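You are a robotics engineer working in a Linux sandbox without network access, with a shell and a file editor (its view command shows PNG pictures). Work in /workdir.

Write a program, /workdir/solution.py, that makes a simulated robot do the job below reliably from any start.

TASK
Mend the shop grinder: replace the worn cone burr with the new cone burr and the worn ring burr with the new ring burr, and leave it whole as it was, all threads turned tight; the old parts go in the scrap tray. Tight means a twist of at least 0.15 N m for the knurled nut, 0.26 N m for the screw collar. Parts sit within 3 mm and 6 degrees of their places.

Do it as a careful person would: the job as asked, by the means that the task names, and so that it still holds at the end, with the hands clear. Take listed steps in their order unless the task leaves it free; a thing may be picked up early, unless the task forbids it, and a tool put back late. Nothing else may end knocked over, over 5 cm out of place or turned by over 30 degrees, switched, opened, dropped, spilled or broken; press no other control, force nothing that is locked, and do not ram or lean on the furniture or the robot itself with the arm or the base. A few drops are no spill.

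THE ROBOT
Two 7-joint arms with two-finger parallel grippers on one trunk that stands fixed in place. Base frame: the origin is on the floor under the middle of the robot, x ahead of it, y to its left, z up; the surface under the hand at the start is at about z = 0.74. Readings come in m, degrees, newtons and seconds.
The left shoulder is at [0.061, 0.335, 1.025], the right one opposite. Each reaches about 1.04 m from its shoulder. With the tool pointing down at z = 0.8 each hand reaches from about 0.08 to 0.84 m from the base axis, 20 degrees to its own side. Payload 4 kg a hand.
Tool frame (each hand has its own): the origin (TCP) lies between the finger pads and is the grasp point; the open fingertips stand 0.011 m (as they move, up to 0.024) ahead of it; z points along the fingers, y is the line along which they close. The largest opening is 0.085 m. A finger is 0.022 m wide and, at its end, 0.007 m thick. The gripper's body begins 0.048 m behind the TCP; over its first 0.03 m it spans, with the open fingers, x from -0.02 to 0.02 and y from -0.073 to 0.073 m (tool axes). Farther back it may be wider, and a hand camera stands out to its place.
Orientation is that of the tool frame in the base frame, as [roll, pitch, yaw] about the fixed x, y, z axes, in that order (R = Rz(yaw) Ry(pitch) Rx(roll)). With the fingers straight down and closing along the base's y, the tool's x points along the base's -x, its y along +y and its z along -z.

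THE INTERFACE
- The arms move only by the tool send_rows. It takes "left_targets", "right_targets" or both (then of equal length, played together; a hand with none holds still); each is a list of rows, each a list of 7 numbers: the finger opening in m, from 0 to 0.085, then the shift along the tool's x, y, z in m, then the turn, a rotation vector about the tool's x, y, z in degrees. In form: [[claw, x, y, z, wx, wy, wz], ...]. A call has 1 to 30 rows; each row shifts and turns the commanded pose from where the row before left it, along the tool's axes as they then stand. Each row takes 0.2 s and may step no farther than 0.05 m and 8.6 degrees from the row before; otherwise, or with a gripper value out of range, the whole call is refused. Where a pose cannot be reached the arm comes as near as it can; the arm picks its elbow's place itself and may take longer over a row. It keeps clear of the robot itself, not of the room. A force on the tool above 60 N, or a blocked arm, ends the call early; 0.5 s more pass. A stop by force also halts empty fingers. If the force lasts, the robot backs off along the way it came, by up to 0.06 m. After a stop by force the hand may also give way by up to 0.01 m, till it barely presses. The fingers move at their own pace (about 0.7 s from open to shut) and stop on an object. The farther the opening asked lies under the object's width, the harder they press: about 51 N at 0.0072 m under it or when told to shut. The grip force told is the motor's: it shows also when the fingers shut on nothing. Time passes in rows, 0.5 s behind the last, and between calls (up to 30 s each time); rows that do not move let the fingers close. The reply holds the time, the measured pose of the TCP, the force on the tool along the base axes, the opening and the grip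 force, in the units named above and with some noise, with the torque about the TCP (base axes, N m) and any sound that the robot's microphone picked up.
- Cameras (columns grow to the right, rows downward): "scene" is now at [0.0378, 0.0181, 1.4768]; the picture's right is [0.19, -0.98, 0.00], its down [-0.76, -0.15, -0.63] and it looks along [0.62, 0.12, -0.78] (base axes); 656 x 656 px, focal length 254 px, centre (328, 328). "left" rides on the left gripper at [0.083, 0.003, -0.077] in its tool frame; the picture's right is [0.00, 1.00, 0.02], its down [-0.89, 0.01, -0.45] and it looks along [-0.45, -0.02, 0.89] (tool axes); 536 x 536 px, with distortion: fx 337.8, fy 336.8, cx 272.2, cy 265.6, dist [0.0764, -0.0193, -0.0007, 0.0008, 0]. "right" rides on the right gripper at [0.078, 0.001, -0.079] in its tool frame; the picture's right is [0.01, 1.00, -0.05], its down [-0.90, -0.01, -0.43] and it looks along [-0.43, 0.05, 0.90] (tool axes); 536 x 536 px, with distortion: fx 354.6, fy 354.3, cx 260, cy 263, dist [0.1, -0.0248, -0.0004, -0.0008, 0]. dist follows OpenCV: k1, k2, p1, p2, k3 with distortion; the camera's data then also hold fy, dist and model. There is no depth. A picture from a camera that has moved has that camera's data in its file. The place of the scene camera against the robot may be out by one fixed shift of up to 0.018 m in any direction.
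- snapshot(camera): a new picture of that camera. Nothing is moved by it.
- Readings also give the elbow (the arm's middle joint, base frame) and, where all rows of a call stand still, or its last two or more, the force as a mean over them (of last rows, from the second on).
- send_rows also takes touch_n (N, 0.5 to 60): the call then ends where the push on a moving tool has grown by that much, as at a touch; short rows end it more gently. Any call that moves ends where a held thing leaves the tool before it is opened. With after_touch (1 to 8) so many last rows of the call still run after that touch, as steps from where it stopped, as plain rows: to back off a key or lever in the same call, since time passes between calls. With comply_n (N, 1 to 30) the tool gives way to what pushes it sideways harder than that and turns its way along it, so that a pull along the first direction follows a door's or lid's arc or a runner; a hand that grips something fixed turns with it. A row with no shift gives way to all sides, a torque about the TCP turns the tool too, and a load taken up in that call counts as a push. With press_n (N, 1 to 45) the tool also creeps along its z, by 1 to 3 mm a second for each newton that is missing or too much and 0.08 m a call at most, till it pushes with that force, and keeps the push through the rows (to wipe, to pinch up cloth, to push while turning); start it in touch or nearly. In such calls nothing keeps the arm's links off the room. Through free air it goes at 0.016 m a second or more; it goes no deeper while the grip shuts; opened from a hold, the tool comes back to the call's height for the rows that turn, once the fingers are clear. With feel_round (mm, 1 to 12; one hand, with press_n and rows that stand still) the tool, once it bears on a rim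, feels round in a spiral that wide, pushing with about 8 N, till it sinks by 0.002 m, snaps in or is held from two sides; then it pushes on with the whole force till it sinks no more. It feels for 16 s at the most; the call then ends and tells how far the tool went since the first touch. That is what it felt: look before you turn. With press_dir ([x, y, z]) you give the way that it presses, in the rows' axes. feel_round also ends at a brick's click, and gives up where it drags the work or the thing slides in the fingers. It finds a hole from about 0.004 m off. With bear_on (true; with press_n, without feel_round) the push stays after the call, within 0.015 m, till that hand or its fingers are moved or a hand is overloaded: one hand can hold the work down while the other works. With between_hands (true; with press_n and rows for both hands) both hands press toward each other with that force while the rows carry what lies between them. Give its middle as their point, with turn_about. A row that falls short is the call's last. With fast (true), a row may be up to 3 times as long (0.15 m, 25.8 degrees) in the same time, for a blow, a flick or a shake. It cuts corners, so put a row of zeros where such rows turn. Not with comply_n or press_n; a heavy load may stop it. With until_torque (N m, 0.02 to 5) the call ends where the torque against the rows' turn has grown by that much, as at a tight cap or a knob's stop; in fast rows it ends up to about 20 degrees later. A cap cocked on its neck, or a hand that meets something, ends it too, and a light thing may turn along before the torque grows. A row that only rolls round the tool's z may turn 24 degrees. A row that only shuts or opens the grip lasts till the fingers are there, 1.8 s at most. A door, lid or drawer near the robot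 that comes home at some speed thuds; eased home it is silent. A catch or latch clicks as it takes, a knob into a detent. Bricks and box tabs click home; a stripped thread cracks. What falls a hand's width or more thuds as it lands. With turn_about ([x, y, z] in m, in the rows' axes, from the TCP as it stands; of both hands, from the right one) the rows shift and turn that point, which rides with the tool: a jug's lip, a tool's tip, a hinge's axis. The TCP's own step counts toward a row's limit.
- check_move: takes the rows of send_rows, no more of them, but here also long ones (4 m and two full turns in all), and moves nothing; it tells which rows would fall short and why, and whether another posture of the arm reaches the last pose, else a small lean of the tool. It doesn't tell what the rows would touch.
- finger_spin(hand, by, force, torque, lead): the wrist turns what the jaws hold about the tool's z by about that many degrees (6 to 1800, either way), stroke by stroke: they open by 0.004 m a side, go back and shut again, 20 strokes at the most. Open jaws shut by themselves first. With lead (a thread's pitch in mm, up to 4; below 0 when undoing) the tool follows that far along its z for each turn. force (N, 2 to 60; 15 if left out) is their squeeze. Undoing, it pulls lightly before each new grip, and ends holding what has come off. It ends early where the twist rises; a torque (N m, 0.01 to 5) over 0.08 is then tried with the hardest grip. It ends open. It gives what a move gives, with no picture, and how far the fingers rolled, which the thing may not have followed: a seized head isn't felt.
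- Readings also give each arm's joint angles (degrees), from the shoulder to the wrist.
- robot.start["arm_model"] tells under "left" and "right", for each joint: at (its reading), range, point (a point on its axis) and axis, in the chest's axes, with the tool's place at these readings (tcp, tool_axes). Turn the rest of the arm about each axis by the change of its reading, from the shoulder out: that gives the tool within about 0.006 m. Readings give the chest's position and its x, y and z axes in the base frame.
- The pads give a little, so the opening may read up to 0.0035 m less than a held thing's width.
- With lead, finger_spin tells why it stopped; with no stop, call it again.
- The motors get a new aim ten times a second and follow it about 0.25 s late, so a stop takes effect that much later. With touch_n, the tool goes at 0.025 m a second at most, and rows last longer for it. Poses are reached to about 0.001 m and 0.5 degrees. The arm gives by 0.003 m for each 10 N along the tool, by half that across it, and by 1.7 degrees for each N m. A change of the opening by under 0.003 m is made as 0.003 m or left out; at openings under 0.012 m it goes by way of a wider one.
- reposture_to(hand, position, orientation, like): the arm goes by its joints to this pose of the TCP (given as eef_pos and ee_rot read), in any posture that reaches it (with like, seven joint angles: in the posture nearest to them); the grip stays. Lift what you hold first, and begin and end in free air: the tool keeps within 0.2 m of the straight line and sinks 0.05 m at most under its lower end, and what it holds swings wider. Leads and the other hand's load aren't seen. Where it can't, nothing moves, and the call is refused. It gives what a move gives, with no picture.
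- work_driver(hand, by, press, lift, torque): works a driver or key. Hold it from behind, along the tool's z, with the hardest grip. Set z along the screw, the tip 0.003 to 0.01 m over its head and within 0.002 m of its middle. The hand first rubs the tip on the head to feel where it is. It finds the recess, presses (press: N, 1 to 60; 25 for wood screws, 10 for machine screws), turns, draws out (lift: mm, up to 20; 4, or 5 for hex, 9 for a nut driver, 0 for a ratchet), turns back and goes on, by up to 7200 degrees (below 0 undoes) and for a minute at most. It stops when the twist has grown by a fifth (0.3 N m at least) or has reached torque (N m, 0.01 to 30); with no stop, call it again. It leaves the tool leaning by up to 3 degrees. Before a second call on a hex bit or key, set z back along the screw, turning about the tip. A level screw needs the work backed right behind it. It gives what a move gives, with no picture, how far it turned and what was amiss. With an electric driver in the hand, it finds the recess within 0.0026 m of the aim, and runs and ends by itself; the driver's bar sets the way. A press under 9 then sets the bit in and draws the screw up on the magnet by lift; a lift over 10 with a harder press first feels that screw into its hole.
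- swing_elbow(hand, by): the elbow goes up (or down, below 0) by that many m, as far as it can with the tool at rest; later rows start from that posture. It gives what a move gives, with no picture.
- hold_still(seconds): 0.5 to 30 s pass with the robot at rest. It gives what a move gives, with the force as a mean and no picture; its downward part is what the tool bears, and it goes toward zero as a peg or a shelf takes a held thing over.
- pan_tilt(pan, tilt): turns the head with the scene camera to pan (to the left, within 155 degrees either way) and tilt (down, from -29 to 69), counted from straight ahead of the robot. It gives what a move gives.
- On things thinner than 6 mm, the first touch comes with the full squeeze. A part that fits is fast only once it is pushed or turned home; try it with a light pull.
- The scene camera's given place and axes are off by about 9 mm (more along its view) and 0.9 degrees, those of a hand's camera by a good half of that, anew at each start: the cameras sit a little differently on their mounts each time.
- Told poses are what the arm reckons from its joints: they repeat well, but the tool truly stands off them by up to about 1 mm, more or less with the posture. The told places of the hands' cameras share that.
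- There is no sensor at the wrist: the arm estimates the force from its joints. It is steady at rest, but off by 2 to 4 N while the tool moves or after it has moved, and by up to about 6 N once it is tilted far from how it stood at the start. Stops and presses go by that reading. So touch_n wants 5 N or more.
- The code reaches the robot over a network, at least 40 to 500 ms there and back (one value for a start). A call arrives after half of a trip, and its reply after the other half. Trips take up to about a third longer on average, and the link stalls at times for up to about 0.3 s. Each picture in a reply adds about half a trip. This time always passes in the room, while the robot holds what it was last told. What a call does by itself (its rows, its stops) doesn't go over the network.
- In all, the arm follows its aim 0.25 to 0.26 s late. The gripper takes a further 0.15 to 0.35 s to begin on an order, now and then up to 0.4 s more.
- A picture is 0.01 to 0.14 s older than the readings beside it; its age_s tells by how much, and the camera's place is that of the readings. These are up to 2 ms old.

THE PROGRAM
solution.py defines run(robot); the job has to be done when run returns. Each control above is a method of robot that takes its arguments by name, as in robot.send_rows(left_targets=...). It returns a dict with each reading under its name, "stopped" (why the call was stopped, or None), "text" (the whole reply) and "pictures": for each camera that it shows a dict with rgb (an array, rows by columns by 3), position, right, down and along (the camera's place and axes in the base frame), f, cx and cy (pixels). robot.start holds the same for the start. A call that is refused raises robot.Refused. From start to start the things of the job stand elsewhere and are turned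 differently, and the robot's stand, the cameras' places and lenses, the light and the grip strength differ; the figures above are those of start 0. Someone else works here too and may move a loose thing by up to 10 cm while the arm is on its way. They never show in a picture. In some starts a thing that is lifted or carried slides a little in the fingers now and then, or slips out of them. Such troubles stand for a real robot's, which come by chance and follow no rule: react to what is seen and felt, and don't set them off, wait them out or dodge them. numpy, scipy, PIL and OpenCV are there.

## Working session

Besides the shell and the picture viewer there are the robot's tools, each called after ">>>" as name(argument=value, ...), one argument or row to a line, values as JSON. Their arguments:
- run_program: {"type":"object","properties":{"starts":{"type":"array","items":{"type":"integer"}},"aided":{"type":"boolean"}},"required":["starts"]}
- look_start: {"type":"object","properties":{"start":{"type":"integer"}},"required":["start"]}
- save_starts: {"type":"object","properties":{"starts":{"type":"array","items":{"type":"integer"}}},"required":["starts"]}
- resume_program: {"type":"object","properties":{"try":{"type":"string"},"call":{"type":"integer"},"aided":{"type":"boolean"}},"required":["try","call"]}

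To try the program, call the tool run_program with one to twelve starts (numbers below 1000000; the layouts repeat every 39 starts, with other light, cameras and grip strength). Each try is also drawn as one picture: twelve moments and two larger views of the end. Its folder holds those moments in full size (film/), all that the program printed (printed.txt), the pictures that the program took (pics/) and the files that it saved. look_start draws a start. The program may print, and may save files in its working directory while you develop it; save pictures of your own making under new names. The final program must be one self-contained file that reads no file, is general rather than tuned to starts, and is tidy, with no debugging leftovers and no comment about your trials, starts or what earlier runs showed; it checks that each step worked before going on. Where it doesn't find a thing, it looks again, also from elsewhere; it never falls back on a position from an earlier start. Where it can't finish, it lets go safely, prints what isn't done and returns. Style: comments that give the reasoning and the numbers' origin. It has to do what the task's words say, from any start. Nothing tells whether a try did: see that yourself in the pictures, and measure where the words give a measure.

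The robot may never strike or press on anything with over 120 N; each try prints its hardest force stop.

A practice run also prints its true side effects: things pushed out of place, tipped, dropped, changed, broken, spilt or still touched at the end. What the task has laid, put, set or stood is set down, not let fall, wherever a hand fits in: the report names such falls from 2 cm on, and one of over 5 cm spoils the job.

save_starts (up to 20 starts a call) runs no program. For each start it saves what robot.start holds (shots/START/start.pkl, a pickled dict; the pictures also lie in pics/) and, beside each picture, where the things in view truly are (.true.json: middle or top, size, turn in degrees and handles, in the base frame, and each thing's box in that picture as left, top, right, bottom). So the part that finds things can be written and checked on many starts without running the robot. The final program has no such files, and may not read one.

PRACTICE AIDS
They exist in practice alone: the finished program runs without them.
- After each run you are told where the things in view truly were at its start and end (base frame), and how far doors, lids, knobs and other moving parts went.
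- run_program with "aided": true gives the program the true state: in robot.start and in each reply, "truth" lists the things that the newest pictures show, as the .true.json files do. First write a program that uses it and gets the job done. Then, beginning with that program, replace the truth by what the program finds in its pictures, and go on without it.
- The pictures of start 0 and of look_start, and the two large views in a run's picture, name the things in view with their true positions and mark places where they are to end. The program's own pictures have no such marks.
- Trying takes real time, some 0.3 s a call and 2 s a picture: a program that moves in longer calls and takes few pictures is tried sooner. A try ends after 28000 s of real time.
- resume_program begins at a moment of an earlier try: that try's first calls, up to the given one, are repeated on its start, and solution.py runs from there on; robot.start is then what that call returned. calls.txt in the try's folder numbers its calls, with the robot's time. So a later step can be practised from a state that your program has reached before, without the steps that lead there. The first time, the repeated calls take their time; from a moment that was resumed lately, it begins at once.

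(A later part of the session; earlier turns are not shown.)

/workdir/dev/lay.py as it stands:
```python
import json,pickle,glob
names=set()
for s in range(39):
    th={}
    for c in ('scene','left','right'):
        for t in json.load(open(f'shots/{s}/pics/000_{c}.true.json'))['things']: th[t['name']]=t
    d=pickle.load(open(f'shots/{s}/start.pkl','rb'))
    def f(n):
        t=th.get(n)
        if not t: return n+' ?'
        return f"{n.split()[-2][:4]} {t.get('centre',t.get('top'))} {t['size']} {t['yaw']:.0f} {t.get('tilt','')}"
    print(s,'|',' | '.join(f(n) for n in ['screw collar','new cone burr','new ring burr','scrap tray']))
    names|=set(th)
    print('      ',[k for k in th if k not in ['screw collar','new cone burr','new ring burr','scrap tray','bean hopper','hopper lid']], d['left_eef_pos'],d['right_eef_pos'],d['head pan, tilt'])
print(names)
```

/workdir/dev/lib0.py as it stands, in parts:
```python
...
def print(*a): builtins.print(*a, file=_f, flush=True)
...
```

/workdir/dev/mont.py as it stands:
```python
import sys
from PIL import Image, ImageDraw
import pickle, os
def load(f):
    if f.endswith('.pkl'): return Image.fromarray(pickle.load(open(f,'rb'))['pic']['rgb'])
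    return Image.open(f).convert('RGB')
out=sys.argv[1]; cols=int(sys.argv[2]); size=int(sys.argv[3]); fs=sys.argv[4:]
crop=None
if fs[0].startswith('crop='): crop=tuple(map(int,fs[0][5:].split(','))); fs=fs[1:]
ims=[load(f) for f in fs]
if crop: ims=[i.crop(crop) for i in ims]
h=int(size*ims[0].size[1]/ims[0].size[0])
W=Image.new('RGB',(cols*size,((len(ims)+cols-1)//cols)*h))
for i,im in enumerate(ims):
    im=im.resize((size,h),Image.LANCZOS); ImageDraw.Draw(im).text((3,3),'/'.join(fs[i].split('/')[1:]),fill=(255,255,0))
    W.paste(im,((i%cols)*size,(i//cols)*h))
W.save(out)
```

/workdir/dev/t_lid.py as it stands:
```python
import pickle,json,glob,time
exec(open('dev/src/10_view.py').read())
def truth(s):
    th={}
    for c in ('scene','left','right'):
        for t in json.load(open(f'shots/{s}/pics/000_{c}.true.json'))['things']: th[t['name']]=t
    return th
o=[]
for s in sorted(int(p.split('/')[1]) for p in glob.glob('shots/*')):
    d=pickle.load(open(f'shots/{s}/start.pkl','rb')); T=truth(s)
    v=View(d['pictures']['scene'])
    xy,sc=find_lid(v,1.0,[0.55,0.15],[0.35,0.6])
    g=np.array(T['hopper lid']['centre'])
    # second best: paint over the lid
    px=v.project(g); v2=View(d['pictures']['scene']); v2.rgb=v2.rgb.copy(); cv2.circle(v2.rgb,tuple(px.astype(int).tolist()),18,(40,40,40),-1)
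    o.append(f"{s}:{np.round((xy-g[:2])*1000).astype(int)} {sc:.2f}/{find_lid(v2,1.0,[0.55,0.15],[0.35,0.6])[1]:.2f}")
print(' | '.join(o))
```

View /workdir/start0/pics/000_scene.png

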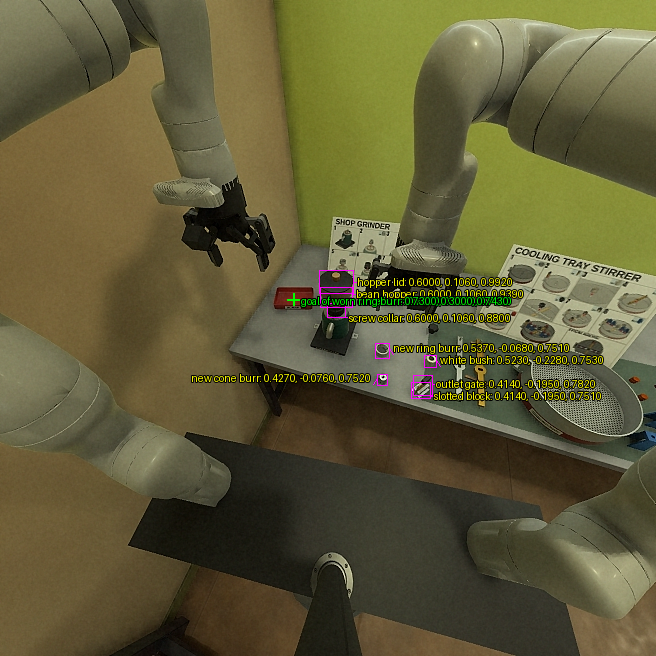

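View /workdir/runs/014_start0/film.png

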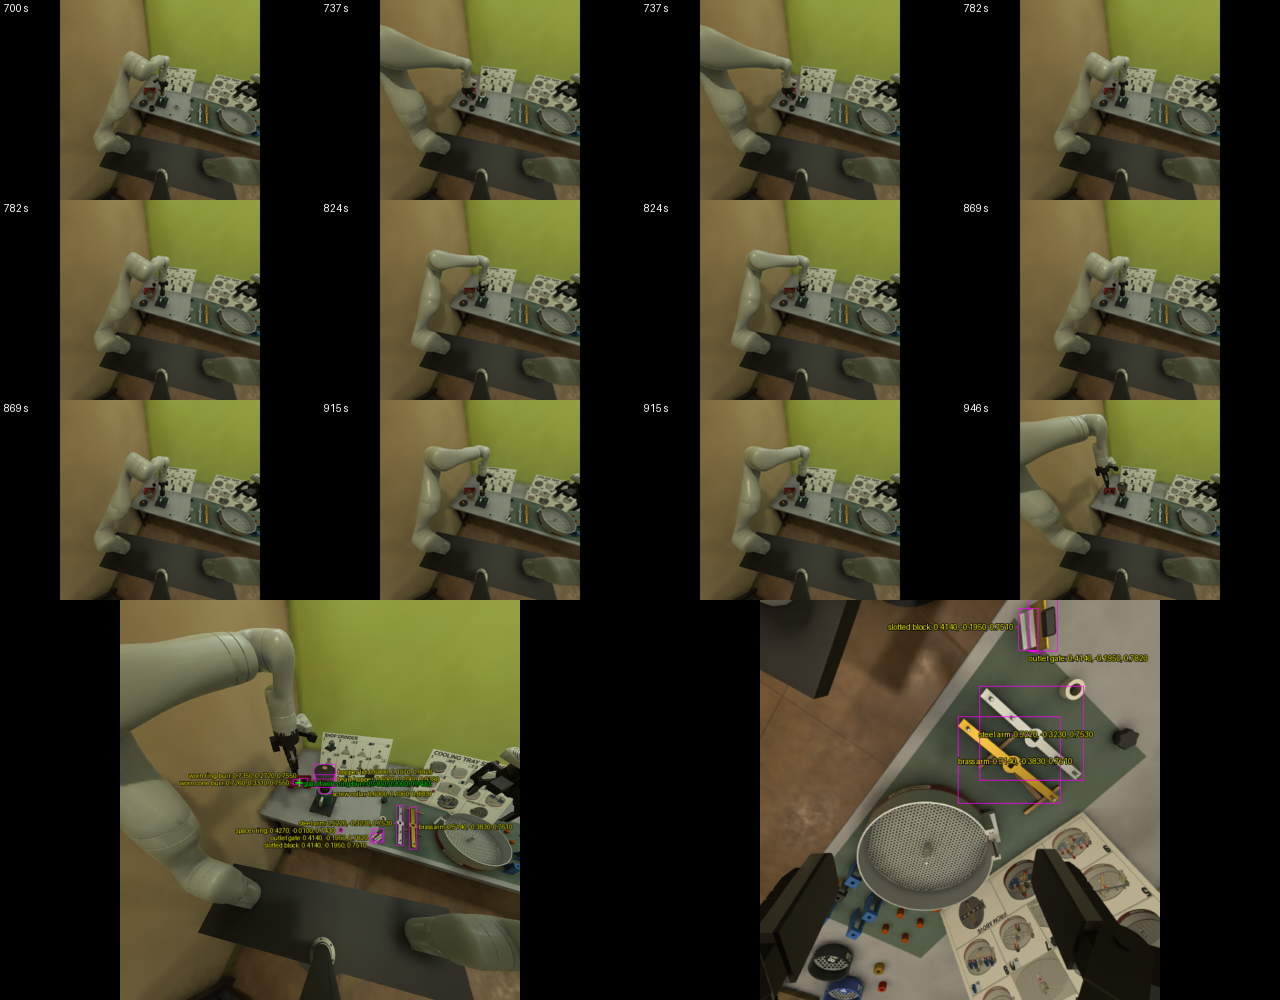

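```bash
cd /workdir && python dev/mont.py pics/a.png 4 400 runs/005_start0/lid[0-3].pkl runs/006_start0/a[0-3].pkl runs/009_start0/a[0-3].pkl && python dev/mont.py pics/b.png 4 400 runs/010_start0/a[0-5].pkl runs/011_start0/a[0-5].pkl && python dev/lay.py | cut -c1-330 | grep -v "^      "
```

```text
0 | scre [0.6, 0.106, 0.88] [0.06, 0.06, 0.048] -98 0 | cone [0.427, -0.076, 0.752] [0.03, 0.03, 0.024] 128 0 | ring [0.537, -0.068, 0.751] [0.045, 0.046, 0.022] 138 0 | scra [0.73, 0.3, 0.743] [0.144, 0.095] -81 
1 | scre [0.627, 0.13, 0.892] [0.061, 0.061, 0.049] -94 0 | cone [0.718, -0.107, 0.762] [0.03, 0.03, 0.024] -8 0 | ring [0.515, -0.065, 0.761] [0.046, 0.047, 0.023] -139 0 | scra [0.73, 0.321, 0.754] [0.14, 0.096] -92 
2 | scre [0.547, 0.223, 0.877] [0.06, 0.06, 0.048] -85 0 | cone [0.564, -0.045, 0.749] [0.03, 0.03, 0.024] 107 0 | ring [0.476, -0.049, 0.748] [0.045, 0.046, 0.022] 18 0 | scra [0.637, 0.403, 0.741] [0.142, 0.101] -91 
3 | scre [0.525, 0.176, 0.891] [0.063, 0.063, 0.051] -89 0 | cone [0.492, -0.152, 0.756] [0.031, 0.031, 0.025] 113 0 | ring [0.394, 0.142, 0.755] [0.047, 0.049, 0.023] -97 0 | scra [0.624, 0.391, 0.748] [0.135, 0.101] -103 
4 | scre [0.653, 0.149, 0.894] [0.063, 0.063, 0.051] -88 0 | cone [0.58, 0.04, 0.759] [0.031, 0.031, 0.025] 159 0 | ring [0.734, 0.048, 0.758] [0.048, 0.049, 0.023] 104 0 | scra [0.728, 0.363, 0.75] [0.14, 0.103] -73 
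5 | scre [0.456, 0.181, 0.887] [0.061, 0.061, 0.049] 92 0 | cone [0.537, 0.098, 0.757] [0.03, 0.03, 0.024] 175 0 | ring [0.422, -0.091, 0.756] [0.046, 0.047, 0.022] -122 0 | scra [0.553, 0.379, 0.749] [0.134, 0.097] -67 
6 | scre [0.66, 0.16, 0.882] [0.061, 0.061, 0.049] -88 0 | cone [0.554, 0.037, 0.752] [0.03, 0.03, 0.024] -36 0 | ring [0.59, -0.103, 0.751] [0.046, 0.047, 0.022] 150 0 | scra [0.766, 0.337, 0.744] [0.138, 0.1] -71 
7 | scre [0.598, 0.255, 0.872] [0.061, 0.061, 0.049] 94 0 | cone [0.527, 0.114, 0.742] [0.03, 0.03, 0.024] -162 0 | ring [0.643, 0.053, 0.741] [0.046, 0.047, 0.022] -28 0 | scra [0.672, 0.469, 0.734] [0.144, 0.096] -83 
8 | scre [0.583, 0.258, 0.882] [0.061, 0.061, 0.049] 138 0 | cone [0.531, 0.066, 0.752] [0.03, 0.03, 0.024] -159 0 | ring [0.669, 0.114, 0.751] [0.046, 0.047, 0.022] -75 0 | scra [0.662, 0.458, 0.744] [0.13, 0.095] -98 
9 | scre [0.606, 0.121, 0.881] [0.064, 0.064, 0.051] -101 0 | cone [0.476, 0.101, 0.745] [0.031, 0.031, 0.026] 97 0 | ring [0.436, -0.05, 0.744] [0.048, 0.049, 0.024] 157 0 | scra [0.762, 0.277, 0.736] [0.147, 0.098] -90 
10 | scre [0.565, 0.161, 0.898] [0.064, 0.064, 0.052] -89 0 | cone [0.49, -0.128, 0.76] [0.032, 0.032, 0.026] 155 0 | ring [0.486, 0.009, 0.759] [0.048, 0.05, 0.024] -130 0 | scra [0.65, 0.386, 0.751] [0.149, 0.107] -99 
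11 | scre [0.509, 0.276, 0.886] [0.064, 0.064, 0.051] -77 0 | cone [0.487, 0.074, 0.75] [0.031, 0.031, 0.025] -127 0 | ring [0.395, 0.191, 0.749] [0.048, 0.049, 0.023] -99 0 | scra [0.552, 0.468, 0.741] [0.137, 0.098] -64 
12 | scre [0.596, 0.125, 0.891] [0.061, 0.061, 0.049] 140 0 | cone [0.697, -0.009, 0.76] [0.03, 0.03, 0.024] -155 0 | ring [0.492, -0.026, 0.759] [0.046, 0.047, 0.023] 3 0 | scra [0.729, 0.292, 0.752] [0.149, 0.102] -114 
13 | scre [0.634, 0.357, 0.871] [0.06, 0.06, 0.048] -76 0 | cone [0.739, 0.401, 0.743] [0.03, 0.03, 0.024] 14 0 | ring [0.628, 0.228, 0.742] [0.045, 0.046, 0.022] 81 0 | scra [0.665, 0.579, 0.734] [0.135, 0.102] -63 
14 | scre [0.628, 0.13, 0.888] [0.065, 0.065, 0.052] -95 0 | cone [0.715, -0.138, 0.751] [0.032, 0.032, 0.026] 71 0 | ring [0.626, -0.038, 0.75] [0.048, 0.05, 0.024] 102 0 | scra [0.752, 0.317, 0.742] [0.139, 0.103] -87 
15 | scre [0.574, 0.266, 0.889] [0.061, 0.061, 0.049] -88 0 | cone [0.67, -0.004, 0.759] [0.03, 0.03, 0.024] -19 0 | ring [0.661, 0.326, 0.759] [0.046, 0.047, 0.022] -104 0 | scra [0.667, 0.495, 0.752] [0.141, 0.107] -107 
16 | scre [0.606, 0.256, 0.897] [0.064, 0.064, 0.051] -87 0 | cone [0.575, 0.077, 0.761] [0.031, 0.031, 0.026] 60 0 | ring [0.65, 0.15, 0.76] [0.048, 0.049, 0.024] 60 0 | scra [0.693, 0.478, 0.752] [0.151, 0.099] -77 
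17 | scre [0.653, 0.255, 0.884] [0.063, 0.063, 0.051] -89 0 | cone [0.591, 0.106, 0.749] [0.031, 0.031, 0.025] -121 0 | ring [0.66, 0.043, 0.748] [0.048, 0.049, 0.023] 8 0 | scra [0.741, 0.439, 0.74] [0.148, 0.104] -103 
18 | scre [0.584, 0.2, 0.882] [0.065, 0.065, 0.052] -92 0 | cone [0.531, 0.007, 0.744] [0.032, 0.032, 0.026] 113 0 | ring [0.526, -0.098, 0.743] [0.048, 0.05, 0.024] -51 0 | scra [0.697, 0.408, 0.735] [0.142, 0.103] -103 
19 | scre [0.65, 0.088, 0.882] [0.061, 0.061, 0.048] -102 0 | cone [0.566, -0.012, 0.753] [0.03, 0.03, 0.024] -48 0 | ring [0.668, -0.068, 0.752] [0.045, 0.047, 0.022] 154 0 | scra [0.773, 0.254, 0.746] [0.131, 0.107] -116 
20 | scre [0.645, 0.127, 0.893] [0.062, 0.062, 0.05] 152 0 | cone [0.494, 0.13, 0.76] [0.03, 0.03, 0.025] -161 0 | ring [0.649, -0.015, 0.76] [0.046, 0.048, 0.023] 117 0 | scra [0.769, 0.319, 0.752] [0.145, 0.106] -98 
21 | scre [0.676, 0.215, 0.882] [0.064, 0.064, 0.051] 23 0 | cone [0.794, 0.271, 0.746] [0.031, 0.031, 0.026] 72 0 | ring [0.56, 0.048, 0.745] [0.048, 0.049, 0.024] 44 0 | scra [0.771, 0.389, 0.737] [0.134, 0.102] -73 
22 | scre [0.589, 0.123, 0.884] [0.061, 0.061, 0.049] -92 0 | cone [0.565, -0.006, 0.754] [0.03, 0.03, 0.024] 149 0 | ring [0.502, -0.061, 0.753] [0.046, 0.047, 0.023] -27 0 | scra [0.683, 0.312, 0.746] [0.14, 0.096] -93 
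23 | scre [0.609, 0.151, 0.875] [0.061, 0.061, 0.049] -95 0 | cone [0.478, -0.149, 0.744] [0.03, 0.03, 0.025] 172 0 | ring [0.593, -0.048, 0.744] [0.046, 0.047, 0.023] -169 0 | scra [0.715, 0.342, 0.737] [0.139, 0.108] -84 
24 | scre [0.693, 0.27, 0.888] [0.064, 0.064, 0.051] -85 0 | cone [0.755, 0.087, 0.752] [0.032, 0.032, 0.026] 156 0 | ring [0.686, 0.154, 0.751] [0.048, 0.049, 0.024] 89 0 | scra [0.778, 0.465, 0.743] [0.139, 0.101] -66 
25 | scre [0.681, 0.229, 0.888] [0.064, 0.064, 0.051] -89 0 | cone [0.579, 0.094, 0.752] [0.031, 0.031, 0.026] 180 0 | ring [0.828, -0.118, 0.751] [0.048, 0.049, 0.024] 38 0 | scra [0.756, 0.44, 0.743] [0.135, 0.103] -101 
26 | scre [0.633, 0.17, 0.877] [0.061, 0.061, 0.049] -90 0 | cone [0.659, -0.017, 0.748] [0.03, 0.03, 0.024] 52 0 | ring [0.604, -0.071, 0.747] [0.046, 0.047, 0.022] 84 0 | scra [0.718, 0.373, 0.74] [0.136, 0.105] -92 
27 | scre [0.58, 0.26, 0.879] [0.06, 0.06, 0.048] -81 0 | cone [0.517, 0.114, 0.751] [0.03, 0.03, 0.024] 145 0 | ring [0.601, 0.062, 0.75] [0.045, 0.046, 0.022] -98 0 | scra [0.622, 0.464, 0.743] [0.142, 0.093] -63 
28 | scre [0.628, 0.009, 0.891] [0.061, 0.061, 0.049] -103 0 | cone [0.492, -0.117, 0.761] [0.03, 0.03, 0.024] 176 0 | ring [0.498, -0.234, 0.76] [0.045, 0.047, 0.022] 120 0 | scra [0.78, 0.189, 0.753] [0.135, 0.103] -98 
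29 | scre [0.641, 0.354, 0.892] [0.061, 0.061, 0.049] -78 0 | cone [0.559, 0.233, 0.762] [0.03, 0.03, 0.024] -161 0 | ring [0.614, 0.108, 0.761] [0.046, 0.047, 0.023] -112 0 | scra [0.692, 0.545, 0.754] [0.146, 0.106] -87 
30 | scre [0.534, 0.192, 0.882] [0.065, 0.065, 0.052] -86 0 | cone [0.642, 0.06, 0.743] [0.032, 0.032, 0.026] -83 0 | ring [0.392, -0.011, 0.742] [0.049, 0.05, 0.024] 58 0 | scra [0.61, 0.398, 0.735] [0.139, 0.093] -73 
31 | scre [0.635, 0.105, 0.879] [0.063, 0.063, 0.051] -95 0 | cone [0.709, -0.025, 0.744] [0.031, 0.031, 0.025] -105 0 | ring [0.659, -0.052, 0.743] [0.047, 0.049, 0.023] 97 0 | scra [0.76, 0.272, 0.735] [0.144, 0.105] -104 
32 | scre [0.504, 0.233, 0.884] [0.062, 0.062, 0.05] -82 0 | cone [0.467, 0.025, 0.751] [0.031, 0.031, 0.025] -141 0 | ring [0.569, 0.029, 0.75] [0.047, 0.048, 0.023] 54 0 | scra [0.573, 0.467, 0.743] [0.14, 0.108] -90 
33 | scre [0.538, 0.251, 0.891] [0.062, 0.062, 0.049] -82 0 | cone [0.535, 0.129, 0.76] [0.03, 0.03, 0.025] -25 0 | ring [0.634, 0.131, 0.759] [0.046, 0.047, 0.023] 150 0 | scra [0.623, 0.45, 0.752] [0.146, 0.104] -77 
34 | scre [0.45, 0.47, 0.883] [0.063, 0.063, 0.05] -55 0 | cone [0.537, 0.381, 0.749] [0.031, 0.031, 0.025] -137 0 | ring [0.586, 0.437, 0.748] [0.047, 0.048, 0.023] -156 0 | scra [0.423, 0.7, 0.741] [0.136, 0.103] -48 
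35 | scre [0.658, 0.115, 0.883] [0.061, 0.061, 0.049] -93 0 | cone [0.535, 0.033, 0.753] [0.03, 0.03, 0.025] 14 0 | ring [0.766, 0.089, 0.752] [0.046, 0.047, 0.023] 137 0 | scra [0.768, 0.284, 0.745] [0.131, 0.106] -79 
36 | scre [0.507, 0.256, 0.892] [0.065, 0.065, 0.052] -78 0 | cone [0.477, 0.089, 0.754] [0.032, 0.032, 0.026] 44 0 | ring [0.595, 0.145, 0.753] [0.048, 0.05, 0.024] -85 0 | scra [0.553, 0.444, 0.745] [0.148, 0.096] -82 
37 | scre [0.578, 0.341, 0.877] [0.061, 0.061, 0.049] -78 0 | cone [0.61, 0.014, 0.747] [0.03, 0.03, 0.025] -113 0 | ring [0.564, 0.2, 0.746] [0.046, 0.047, 0.023] 152 0 | scra [0.638, 0.546, 0.738] [0.131, 0.102] -83 
38 | scre [0.465, 0.223, 0.894] [0.062, 0.062, 0.05] -84 0 | cone [0.557, 0.091, 0.761] [0.031, 0.031, 0.025] -27 0 | ring [0.376, 0.028, 0.761] [0.046, 0.048, 0.023] -25 0 | scra [0.546, 0.453, 0.765] [0.155, 0.105, 0.031] -85 0
{'leaflet', 'washing-up liquid', 'scrap tray', 'slotted block', 'screw collar', 'star knob', 'new cone burr', 'hopper lid', 'new ring burr', 'outlet gate', 'steel arm', 'white bush', 'thick bleach bottle', 'chaff brush', 'bean hopper', 'tumbler'}
```

View /workdir/pics/a.png

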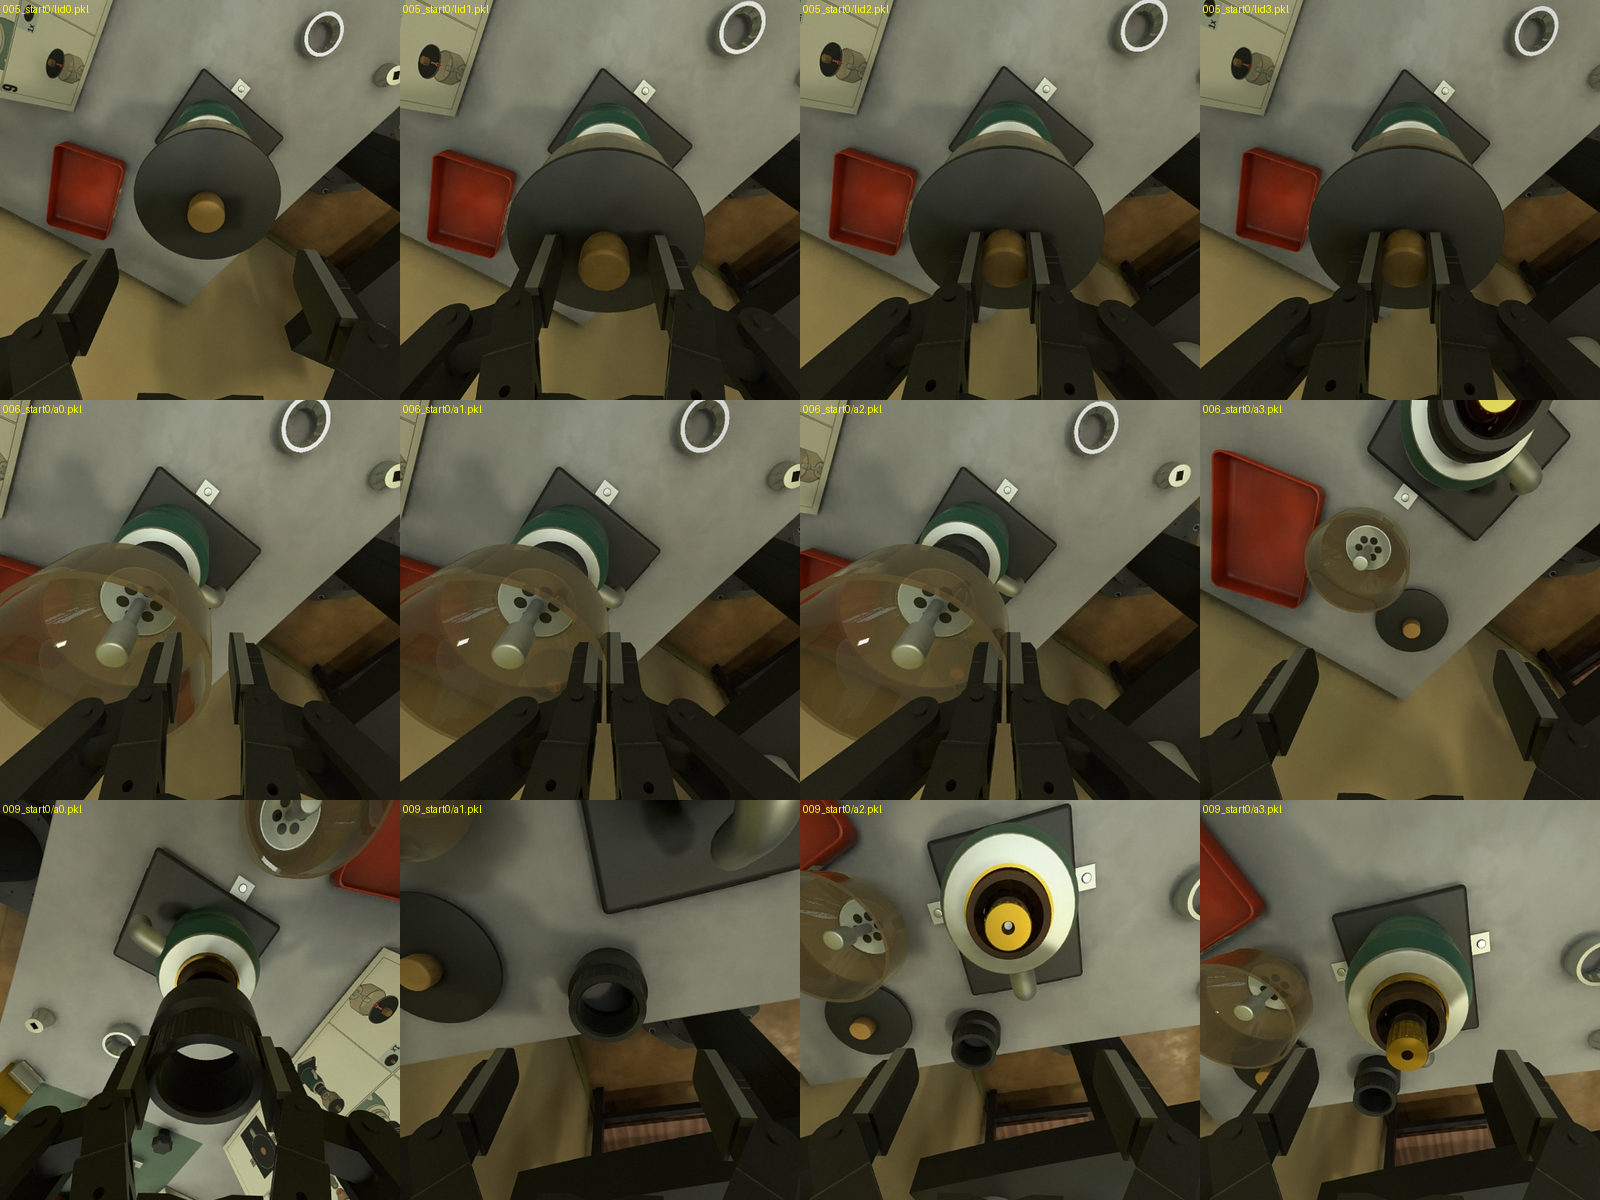

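View /workdir/pics/b.png

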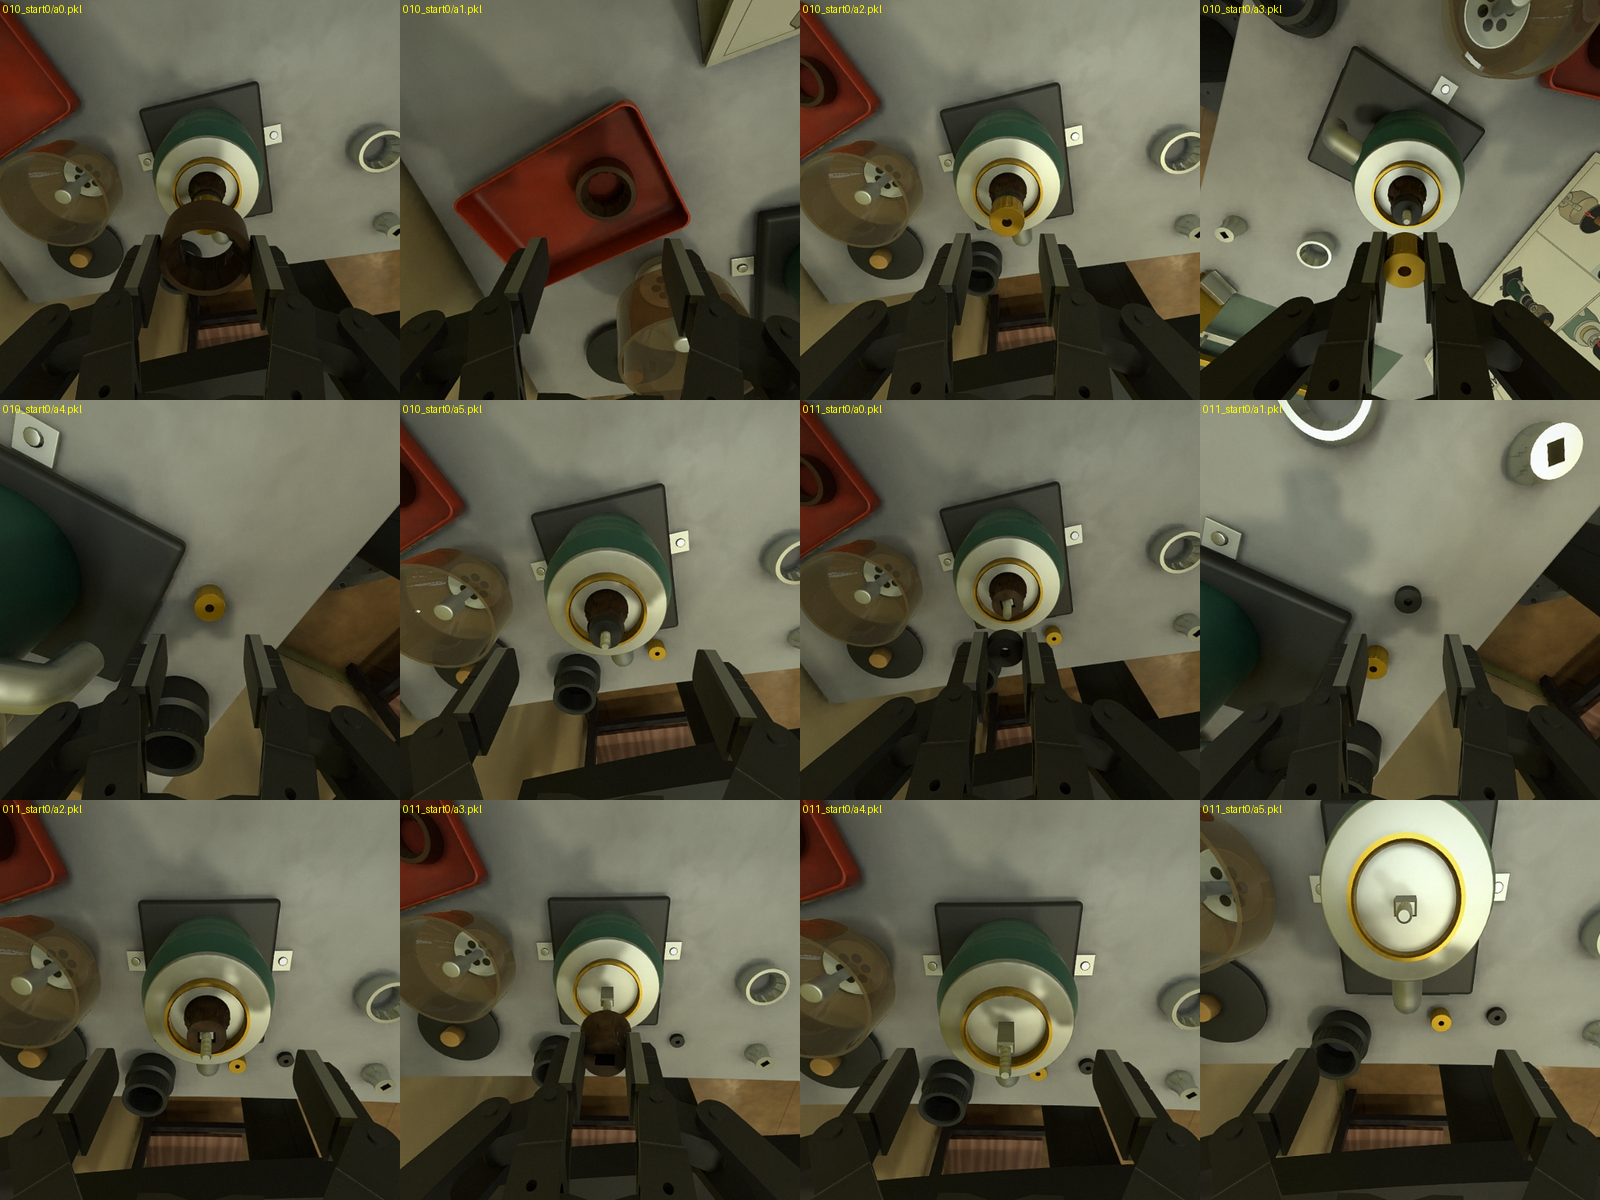

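```bash
cd /workdir && grep -h -B1 finger_spin runs/0{07,08,09,10,12,13,14}_start0/calls.txt | cut -c1-200 | head -40; echo; cat runs/007_start0/log.txt | cut -c1-330 | head -24; tail -22 runs/007_start0/solution.py
```

```text
48 54.9 s send_rows
49 92.9 s finger_spin
--
48 54.9 s send_rows
49 92.9 s finger_spin
--
48 54.9 s send_rows
49 92.9 s finger_spin
--
48 54.9 s send_rows
49 92.9 s finger_spin
--
48 54.9 s send_rows
49 92.9 s finger_spin
--
345 721.8 s send_rows
346 734.2 s finger_spin
347 746.6 s finger_spin
348 755.0 s finger_spin
--
48 54.9 s send_rows
49 92.9 s finger_spin
--
329 701.1 s send_rows
330 716.9 s finger_spin
--
386 894.4 s send_rows
387 907.5 s finger_spin

back: t=99.1 p=[0.5991 0.106  0.9062] rot=[-179.9, 0.0, -60.2] w=0.0639 g=0.1 F=[-0.5  0.   0. ] T=[ 0.04 -0.06  0.01] [21.3, 43.7, -2.3, 67.5, 1.8, 68.8, 36.6]  
    new cone burr [0.427, -0.076, 0.752] [0.03, 0.03, 0.024] 128.0 0 [0.74, 0.764]
    new ring burr [0.537, -0.068, 0.751] [0.045, 0.046, 0.022] 138.0 0 [0.74, 0.762]
    bean hopper [0.621, 0.251, 0.783] [0.1, 0.1, 0.087] -97.0 0 [0.74, 0.827]
    finger guard [0.621, 0.251, 0.782] [0.054, 0.054, 0.061] -98.0 0 [0.752, 0.813]
    hopper lid [0.521, 0.32, 0.755] [0.104, 0.104, 0.031] -98.0 0 [0.74, 0.771]
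    knurled nut [0.6, 0.106, 0.895] [0.021, 0.021, 0.017] -98.0 0 [0.887, 0.903]
    screw collar [0.6, 0.106, 0.881] [0.06, 0.06, 0.048] -96.0 0 [0.857, 0.905]
    worn cone burr [0.6, 0.106, 0.867] [0.03, 0.03, 0.024] -98.0 0 [0.855, 0.879]
    worn ring burr [0.6, 0.106, 0.866] [0.045, 0.046, 0.022] -98.0 0 [0.855, 0.877]
grip: t=100.8 p=[0.5987 0.1061 0.9062] rot=[180.0, 0.0, -59.7] w=0.0513 g=29.6 F=[-1.1 -0.9  0.4] T=[ 0.07 -0.13  0.01]   
rolled: t=104.1 p=[0.5997 0.1054 0.9064] rot=[-179.8, 0.2, 120.2] w=0.0513 g=29.6 F=[-0.4 -0.5  0.6] T=[-0.41 -0.12 -0.04] [50.0, 55.1, 64.3, 68.9, -48.5, 82.8, -112.3]  
    screw collar [0.6, 0.106, 0.881] [0.06, 0.06, 0.048] 84.0 0 [0.857, 0.905]
pull: t=104.9 p=[0.5997 0.1053 0.9064] rot=[-179.8, 0.1, 120.2] w=0.0513 g=29.8 F=[ 0.8 -1.4 -3.8] T=[-0.4 -0.2  0. ]   
grip: t=111.3 p=[0.5985 0.1057 0.907 ] rot=[180.0, 0.1, -59.7] w=0.0513 g=29.7 F=[-1.1  1.3 -0.8] T=[-0.27 -0.12 -0.06]   
rolled: t=114.0 p=[0.5995 0.1054 0.9073] rot=[180.0, 0.5, 120.4] w=0.0513 g=30.0 F=[ 1.1 -0.2 -0.4] T=[-0.25 -0.14 -0.01] [50.2, 55.0, 64.5, 69.3, -48.7, 82.6, -112.2]  
    screw collar [0.6, 0.106, 0.881] [0.06, 0.06, 0.048] -96.0 0 [0.857, 0.906]
pull: t=114.8 p=[0.5996 0.1053 0.9073] rot=[-179.9, 0.4, 120.3] w=0.0513 g=29.7 F=[ 1.5 -1.5 -4.1] T=[-0.23 -0.21  0.01]   
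grip: t=121.7 p=[0.5989 0.1052 0.9082] rot=[-179.9, -0.1, -59.9] w=0.0513 g=29.8 F=[ 0.2 -2.8 -0.1] T=[ 0.02 -0.05  0.03]   
rolled: t=124.4 p=[0.5992 0.1058 0.9085] rot=[-179.9, 0.2, 120.1] w=0.0513 g=29.6 F=[-1.2  3.8 -0.7] T=[-0.35 -0.17 -0.14] [50.1, 55.1, 64.6, 68.9, -48.5, 83.1, -112.0]  
    screw collar [0.6, 0.106, 0.882] [0.06, 0.06, 0.048] 84.0 0 [0.858, 0.906]
pull: t=125.2 p=[0.5992 0.1058 0.9086] rot=[-179.9, 0.1, 119.9] w=0.0513 g=30.0 F=[-0.1  2.4 -6.5] T=[-0.33 -0.2  -0.05]   
grip: t=131.7 p=[0.5988 0.1061 0.9092] rot=[179.8, 0.0, -59.8] w=0.0513 g=29.4 F=[-1.  -0.1 -1.3] T=[ 0.04 -0.14 -0.01]   
rolled: t=135.1 p=[0.5994 0.1054 0.9095] rot=[179.9, 0.3, 120.0] w=0.0513 g=29.9 F=[ 0.4 -1.2  0.5] T=[-0.17 -0.36 -0.06] [50.3, 54.9, 64.6, 69.0, -48.4, 82.8, -112.1]  
    return a.send([[a.claw, 0, 0, dz / n, 0, 0, deg / n]] * n, **kw)
def tr(a): show(a.d.get('truth'))
def run(robot):
    a = Arm(robot, 'left')
    G = np.array([0.6,0.106,0])
    a.go(G+Z*0.906,120); a.log('back',1); tr(a)
    for i in range(10):
        a.jaw(0.045); a.log('grip')
        roll(a,-180,-0.0006); a.log('rolled',1); tr(a)
        z=a.p[2]; q=a.q.copy()
        a.move(q+Z*0.003); a.log('pull'); tr(a)
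        if a.p[2]-z>0.002: break
        a.move(q)
        a.jaw(0.066); roll(a,180)
    a.move(G+Z*0.97,step=0.005); a.log('up'); a.snap('a0'); show(a.truth)
    P=np.array([0.46,0.2,0])
    a.go(P+Z*0.97,120); a.move(P+Z*0.80); a.move(P+Z*0.78,touch_n=6); a.log('set',1)
    a.jaw(0.07); a.move(P+Z*0.85); a.jaw(0.085); a.snap('a1'); show(a.truth)
    a.move(P+Z*0.95); R=a.Q
    a.move(G+Z*0.935-R[:,0]*0.06); a.snap('a2'); show(a.truth)
    a.move(G+Z*0.92); a.snap('a3')
    a.go(G+Z*0.92,300); a.snap('a4')
```

```bash
cd /workdir && cat > /tmp/d.py <<'E'
import json,glob,numpy as np
for s in sorted(int(p.split('/')[1]) for p in glob.glob('shots/*')):
    th={}
    for c in ('scene','left','right'):
        for t in json.load(open(f'shots/{s}/pics/000_{c}.true.json'))['things']: th[t['name']]=t
    g=np.array(th['bean hopper']['centre'][:2]); y=np.radians(th['bean hopper']['yaw']+90)
    R=np.array([[np.cos(y),np.sin(y)],[-np.sin(y),np.cos(y)]])
    P=lambda n:np.array(th[n].get('centre',th[n].get('top'))[:2])
    o=[]
    for n in ['leaflet','washing-up liquid','thick bleach bottle','chaff brush','tumbler','star knob']:
        if n in th:
            d=min(np.linalg.norm(P(n)-P(m)) for m in ['new cone burr','new ring burr','scrap tray'] if m in th)
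            o.append(f"{n[:5]} {np.round(R@(P(n)-g)*100).astype(int)} d{d*100:.0f}")
    print(s,int(np.degrees(y)),' | '.join(o))
E
python /tmp/d.py
```

```text
0 -8 
1 -4 
2 5 chaff [-10  15] d20
3 1 
4 2 
5 5 leafl [ 30 -18] d24 | star  [ 11 -33] d18
6 2 thick [-11  18] d23
7 5 
8 9 
9 -11 
10 1 thick [-12  25] d21
11 13 
12 -7 chaff [-5 19] d16 | tumbl [  1 -29] d16
13 14 
14 -5 thick [-11  17] d22
15 2 
16 3 chaff [-8 20] d18
17 1 washi [-12  22] d21
18 -2 
19 -12 
20 -3 
21 -2 
22 -2 chaff [  6 -23] d13
23 -5 thick [-14  16] d23
24 5 
25 1 
26 0 
27 9 
28 -13 tumbl [-12  16] d23
29 12 thick [  5 -17] d14
30 4 chaff [ 13 -28] d14
31 -5 thick [-14  27] d27
32 8 
33 8 chaff [-9 16] d21
34 35 
35 -3 chaff [ -5 -21] d14
36 12 
37 12 chaff [-12  13] d23
38 6 leafl [ 24 -15] d17 | star  [  6 -34] d20
39 -8 
45 2 thick [-11  18] d23
64 1 
68 12 thick [  5 -17] d14
78 -8 
84 2 
103 1 
107 12 
```

```bash
cd /workdir && python - <<'E'
import pickle,numpy as np,json
exec(open('dev/t_lid.py').read().split('o=[]')[0])
for s in range(39):
    d=pickle.load(open(f'shots/{s}/start.pkl','rb')); g=truth(s)['hopper lid']['centre']
    print(s,np.round(d['left_eef_pos'],2),round(d['left_ee_rot'][2]),np.round(d['right_eef_pos'],2),round(d['right_ee_rot'][2]),d['head pan, tilt'],round(np.degrees(np.arctan2(g[1],g[0]))), end=' | ' if s%2==0 else '\n')
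print(d['pictures']['left'].keys()); print(d['text'])
E
```

```text
0 [0.38 0.25 1.19] 180 [ 0.37 -0.06  1.14] 180 [10.9, 50.9] 10 | 1 [0.38 0.26 1.2 ] 180 [ 0.37 -0.07  1.15] 180 [17.6, 48.4] 12
2 [0.38 0.39 1.16] -180 [ 0.38 -0.02  1.13] 180 [13.4, 50.6] 22 | 3 [0.29 0.24 1.24] 180 [ 0.37 -0.06  1.15] 180 [10.8, 51.9] 19
4 [0.4  0.37 1.16] 180 [ 0.37 -0.06  1.16] 180 [15.2, 52.9] 13 | 5 [0.31 0.34 1.23] -180 [ 0.46 -0.04  1.14] 180 [20.8, 55.6] 22
6 [0.39 0.25 1.14] 180 [ 0.37 -0.08  1.18] -180 [6.1, 44.0] 14 | 7 [0.34 0.42 1.21] 180 [0.37 0.03 1.13] 180 [26.4, 50.1] 23
8 [0.37 0.4  1.19] -180 [0.38 0.03 1.14] -180 [23.3, 47.4] 24 | 9 [0.39 0.24 1.18] 180 [ 0.37 -0.09  1.14] -180 [13.9, 54.9] 11
10 [0.31 0.21 1.21] -180 [ 0.37 -0.06  1.16] 180 [18.3, 52.4] 16 | 11 [0.34 0.43 1.2 ] -180 [0.37 0.06 1.15] -180 [30.5, 54.7] 28
12 [0.38 0.26 1.18] 180 [ 0.36 -0.1   1.15] -180 [27.4, 58.3] 12 | 13 [0.26 0.38 1.24] 180 [0.45 0.09 1.13] 180 [21.4, 41.2] 29
14 [0.37 0.28 1.21] 180 [ 0.36 -0.11  1.15] -180 [10.7, 37.1] 12 | 15 [0.31 0.33 1.21] 180 [0.38 0.03 1.15] 180 [16.0, 47.0] 25
16 [0.36 0.41 1.21] -180 [0.38 0.01 1.19] 180 [25.1, 48.8] 23 | 17 [0.4  0.43 1.18] -180 [ 0.37 -0.04  1.19] 180 [27.8, 36.5] 21
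18 [0.3  0.22 1.22] 180 [ 0.46 -0.01  1.15] -180 [11.9, 48.7] 19 | 19 [0.4  0.24 1.17] -180 [ 0.36 -0.12  1.18] -180 [16.1, 54.6] 8
20 [0.28 0.25 1.26] 180 [ 0.37 -0.08  1.15] -180 [3.2, 41.5] 11 | 21 [0.35 0.3  1.22] 180 [ 0.46 -0.01  1.15] 180 [19.0, 47.3] 18
22 [0.36 0.28 1.14] -180 [ 0.36 -0.09  1.14] 180 [13.0, 49.1] 12 | 23 [0.39 0.24 1.17] -180 [ 0.37 -0.08  1.13] -180 [8.4, 48.5] 14
24 [0.34 0.31 1.2 ] -180 [0.46 0.01 1.15] 180 [22.1, 48.1] 21 | 25 [0.39 0.38 1.15] -180 [0.46 0.   1.15] 180 [8.4, 39.3] 19
26 [0.36 0.29 1.21] 180 [ 0.46 -0.06  1.14] -180 [6.7, 41.4] 15 | 27 [0.38 0.5  1.14] 180 [ 0.38 -0.01  1.14] 180 [26.7, 48.5] 24
28 [0.41 0.21 1.15] -180 [ 0.36 -0.12  1.15] -180 [-5.3, 48.1] 1 | 29 [0.3  0.35 1.22] 180 [0.46 0.05 1.15] -180 [32.3, 46.5] 29
30 [0.31 0.34 1.24] -180 [ 0.46 -0.03  1.15] -180 [23.5, 56.2] 20 | 31 [0.37 0.27 1.19] 180 [ 0.37 -0.08  1.19] 180 [5.8, 48.0] 9
32 [0.28 0.36 1.25] -180 [0.38 0.02 1.15] 180 [13.8, 58.2] 25 | 33 [0.33 0.32 1.22] 180 [0.46 0.01 1.15] 180 [19.6, 47.9] 25
34 [0.38 0.5  1.15] 180 [0.37 0.04 1.15] -180 [44.7, 44.2] 46 | 35 [0.32 0.2  1.23] 180 [ 0.36 -0.09  1.14] 180 [18.6, 44.7] 10
36 [0.37 0.4  1.16] -180 [0.37 0.04 1.22] -180 [29.2, 49.9] 27 | 37 [0.33 0.43 1.2 ] -180 [0.37 0.06 1.14] 180 [26.1, 46.4] 31
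38 [0.37 0.4  1.15] 180 [0.46 0.04 1.15] -180 [35.4, 59.7] 26 | dict_keys(['position', 'right', 'down', 'along', 'f', 'cx', 'cy', 'fy', 'dist', 'model', 'age_s', 'rgb'])
clock: 0.0
left_eef_pos: [0.3667, 0.4002, 1.154]
left_ee_rot: [-180.0, -0.1, 179.9]
left_contact_force: [0.2, 0.0, 0.1]
left_wrist_torque: [0.01, 0.04, -0.03]
left_gripper_width: 0.0851
left_grip_force: 0.1
left_joint angles: [-10.0, 0.1, 3.1, 86.6, 0.0, 93.4, -166.8]
left_elbow: [0.0602, 0.3359, 1.446]
right_eef_pos: [0.4579, 0.0389, 1.1548]
right_ee_rot: [180.0, 0.0, -180.0]
right_contact_force: [-0.2, -0.1, 0.0]
right_wrist_torque: [0.01, -0.03, 0.0]
right_gripper_width: 0.0851
right_grip_force: 0.0
right_joint angles: [43.1, 35.2, 1.1, 37.0, -0.7, 107.8, 137.6]
right_elbow: [0.241, -0.1681, 1.3678]
chest position: [0.0001, -0.0001, 1.0247]
chest axes: [[1.0, 0.0, 0.0], [0.0, 1.0, 0.0], [0.0, 0.0, 1.0]]
head pan, tilt: [35.4, 59.7]
```

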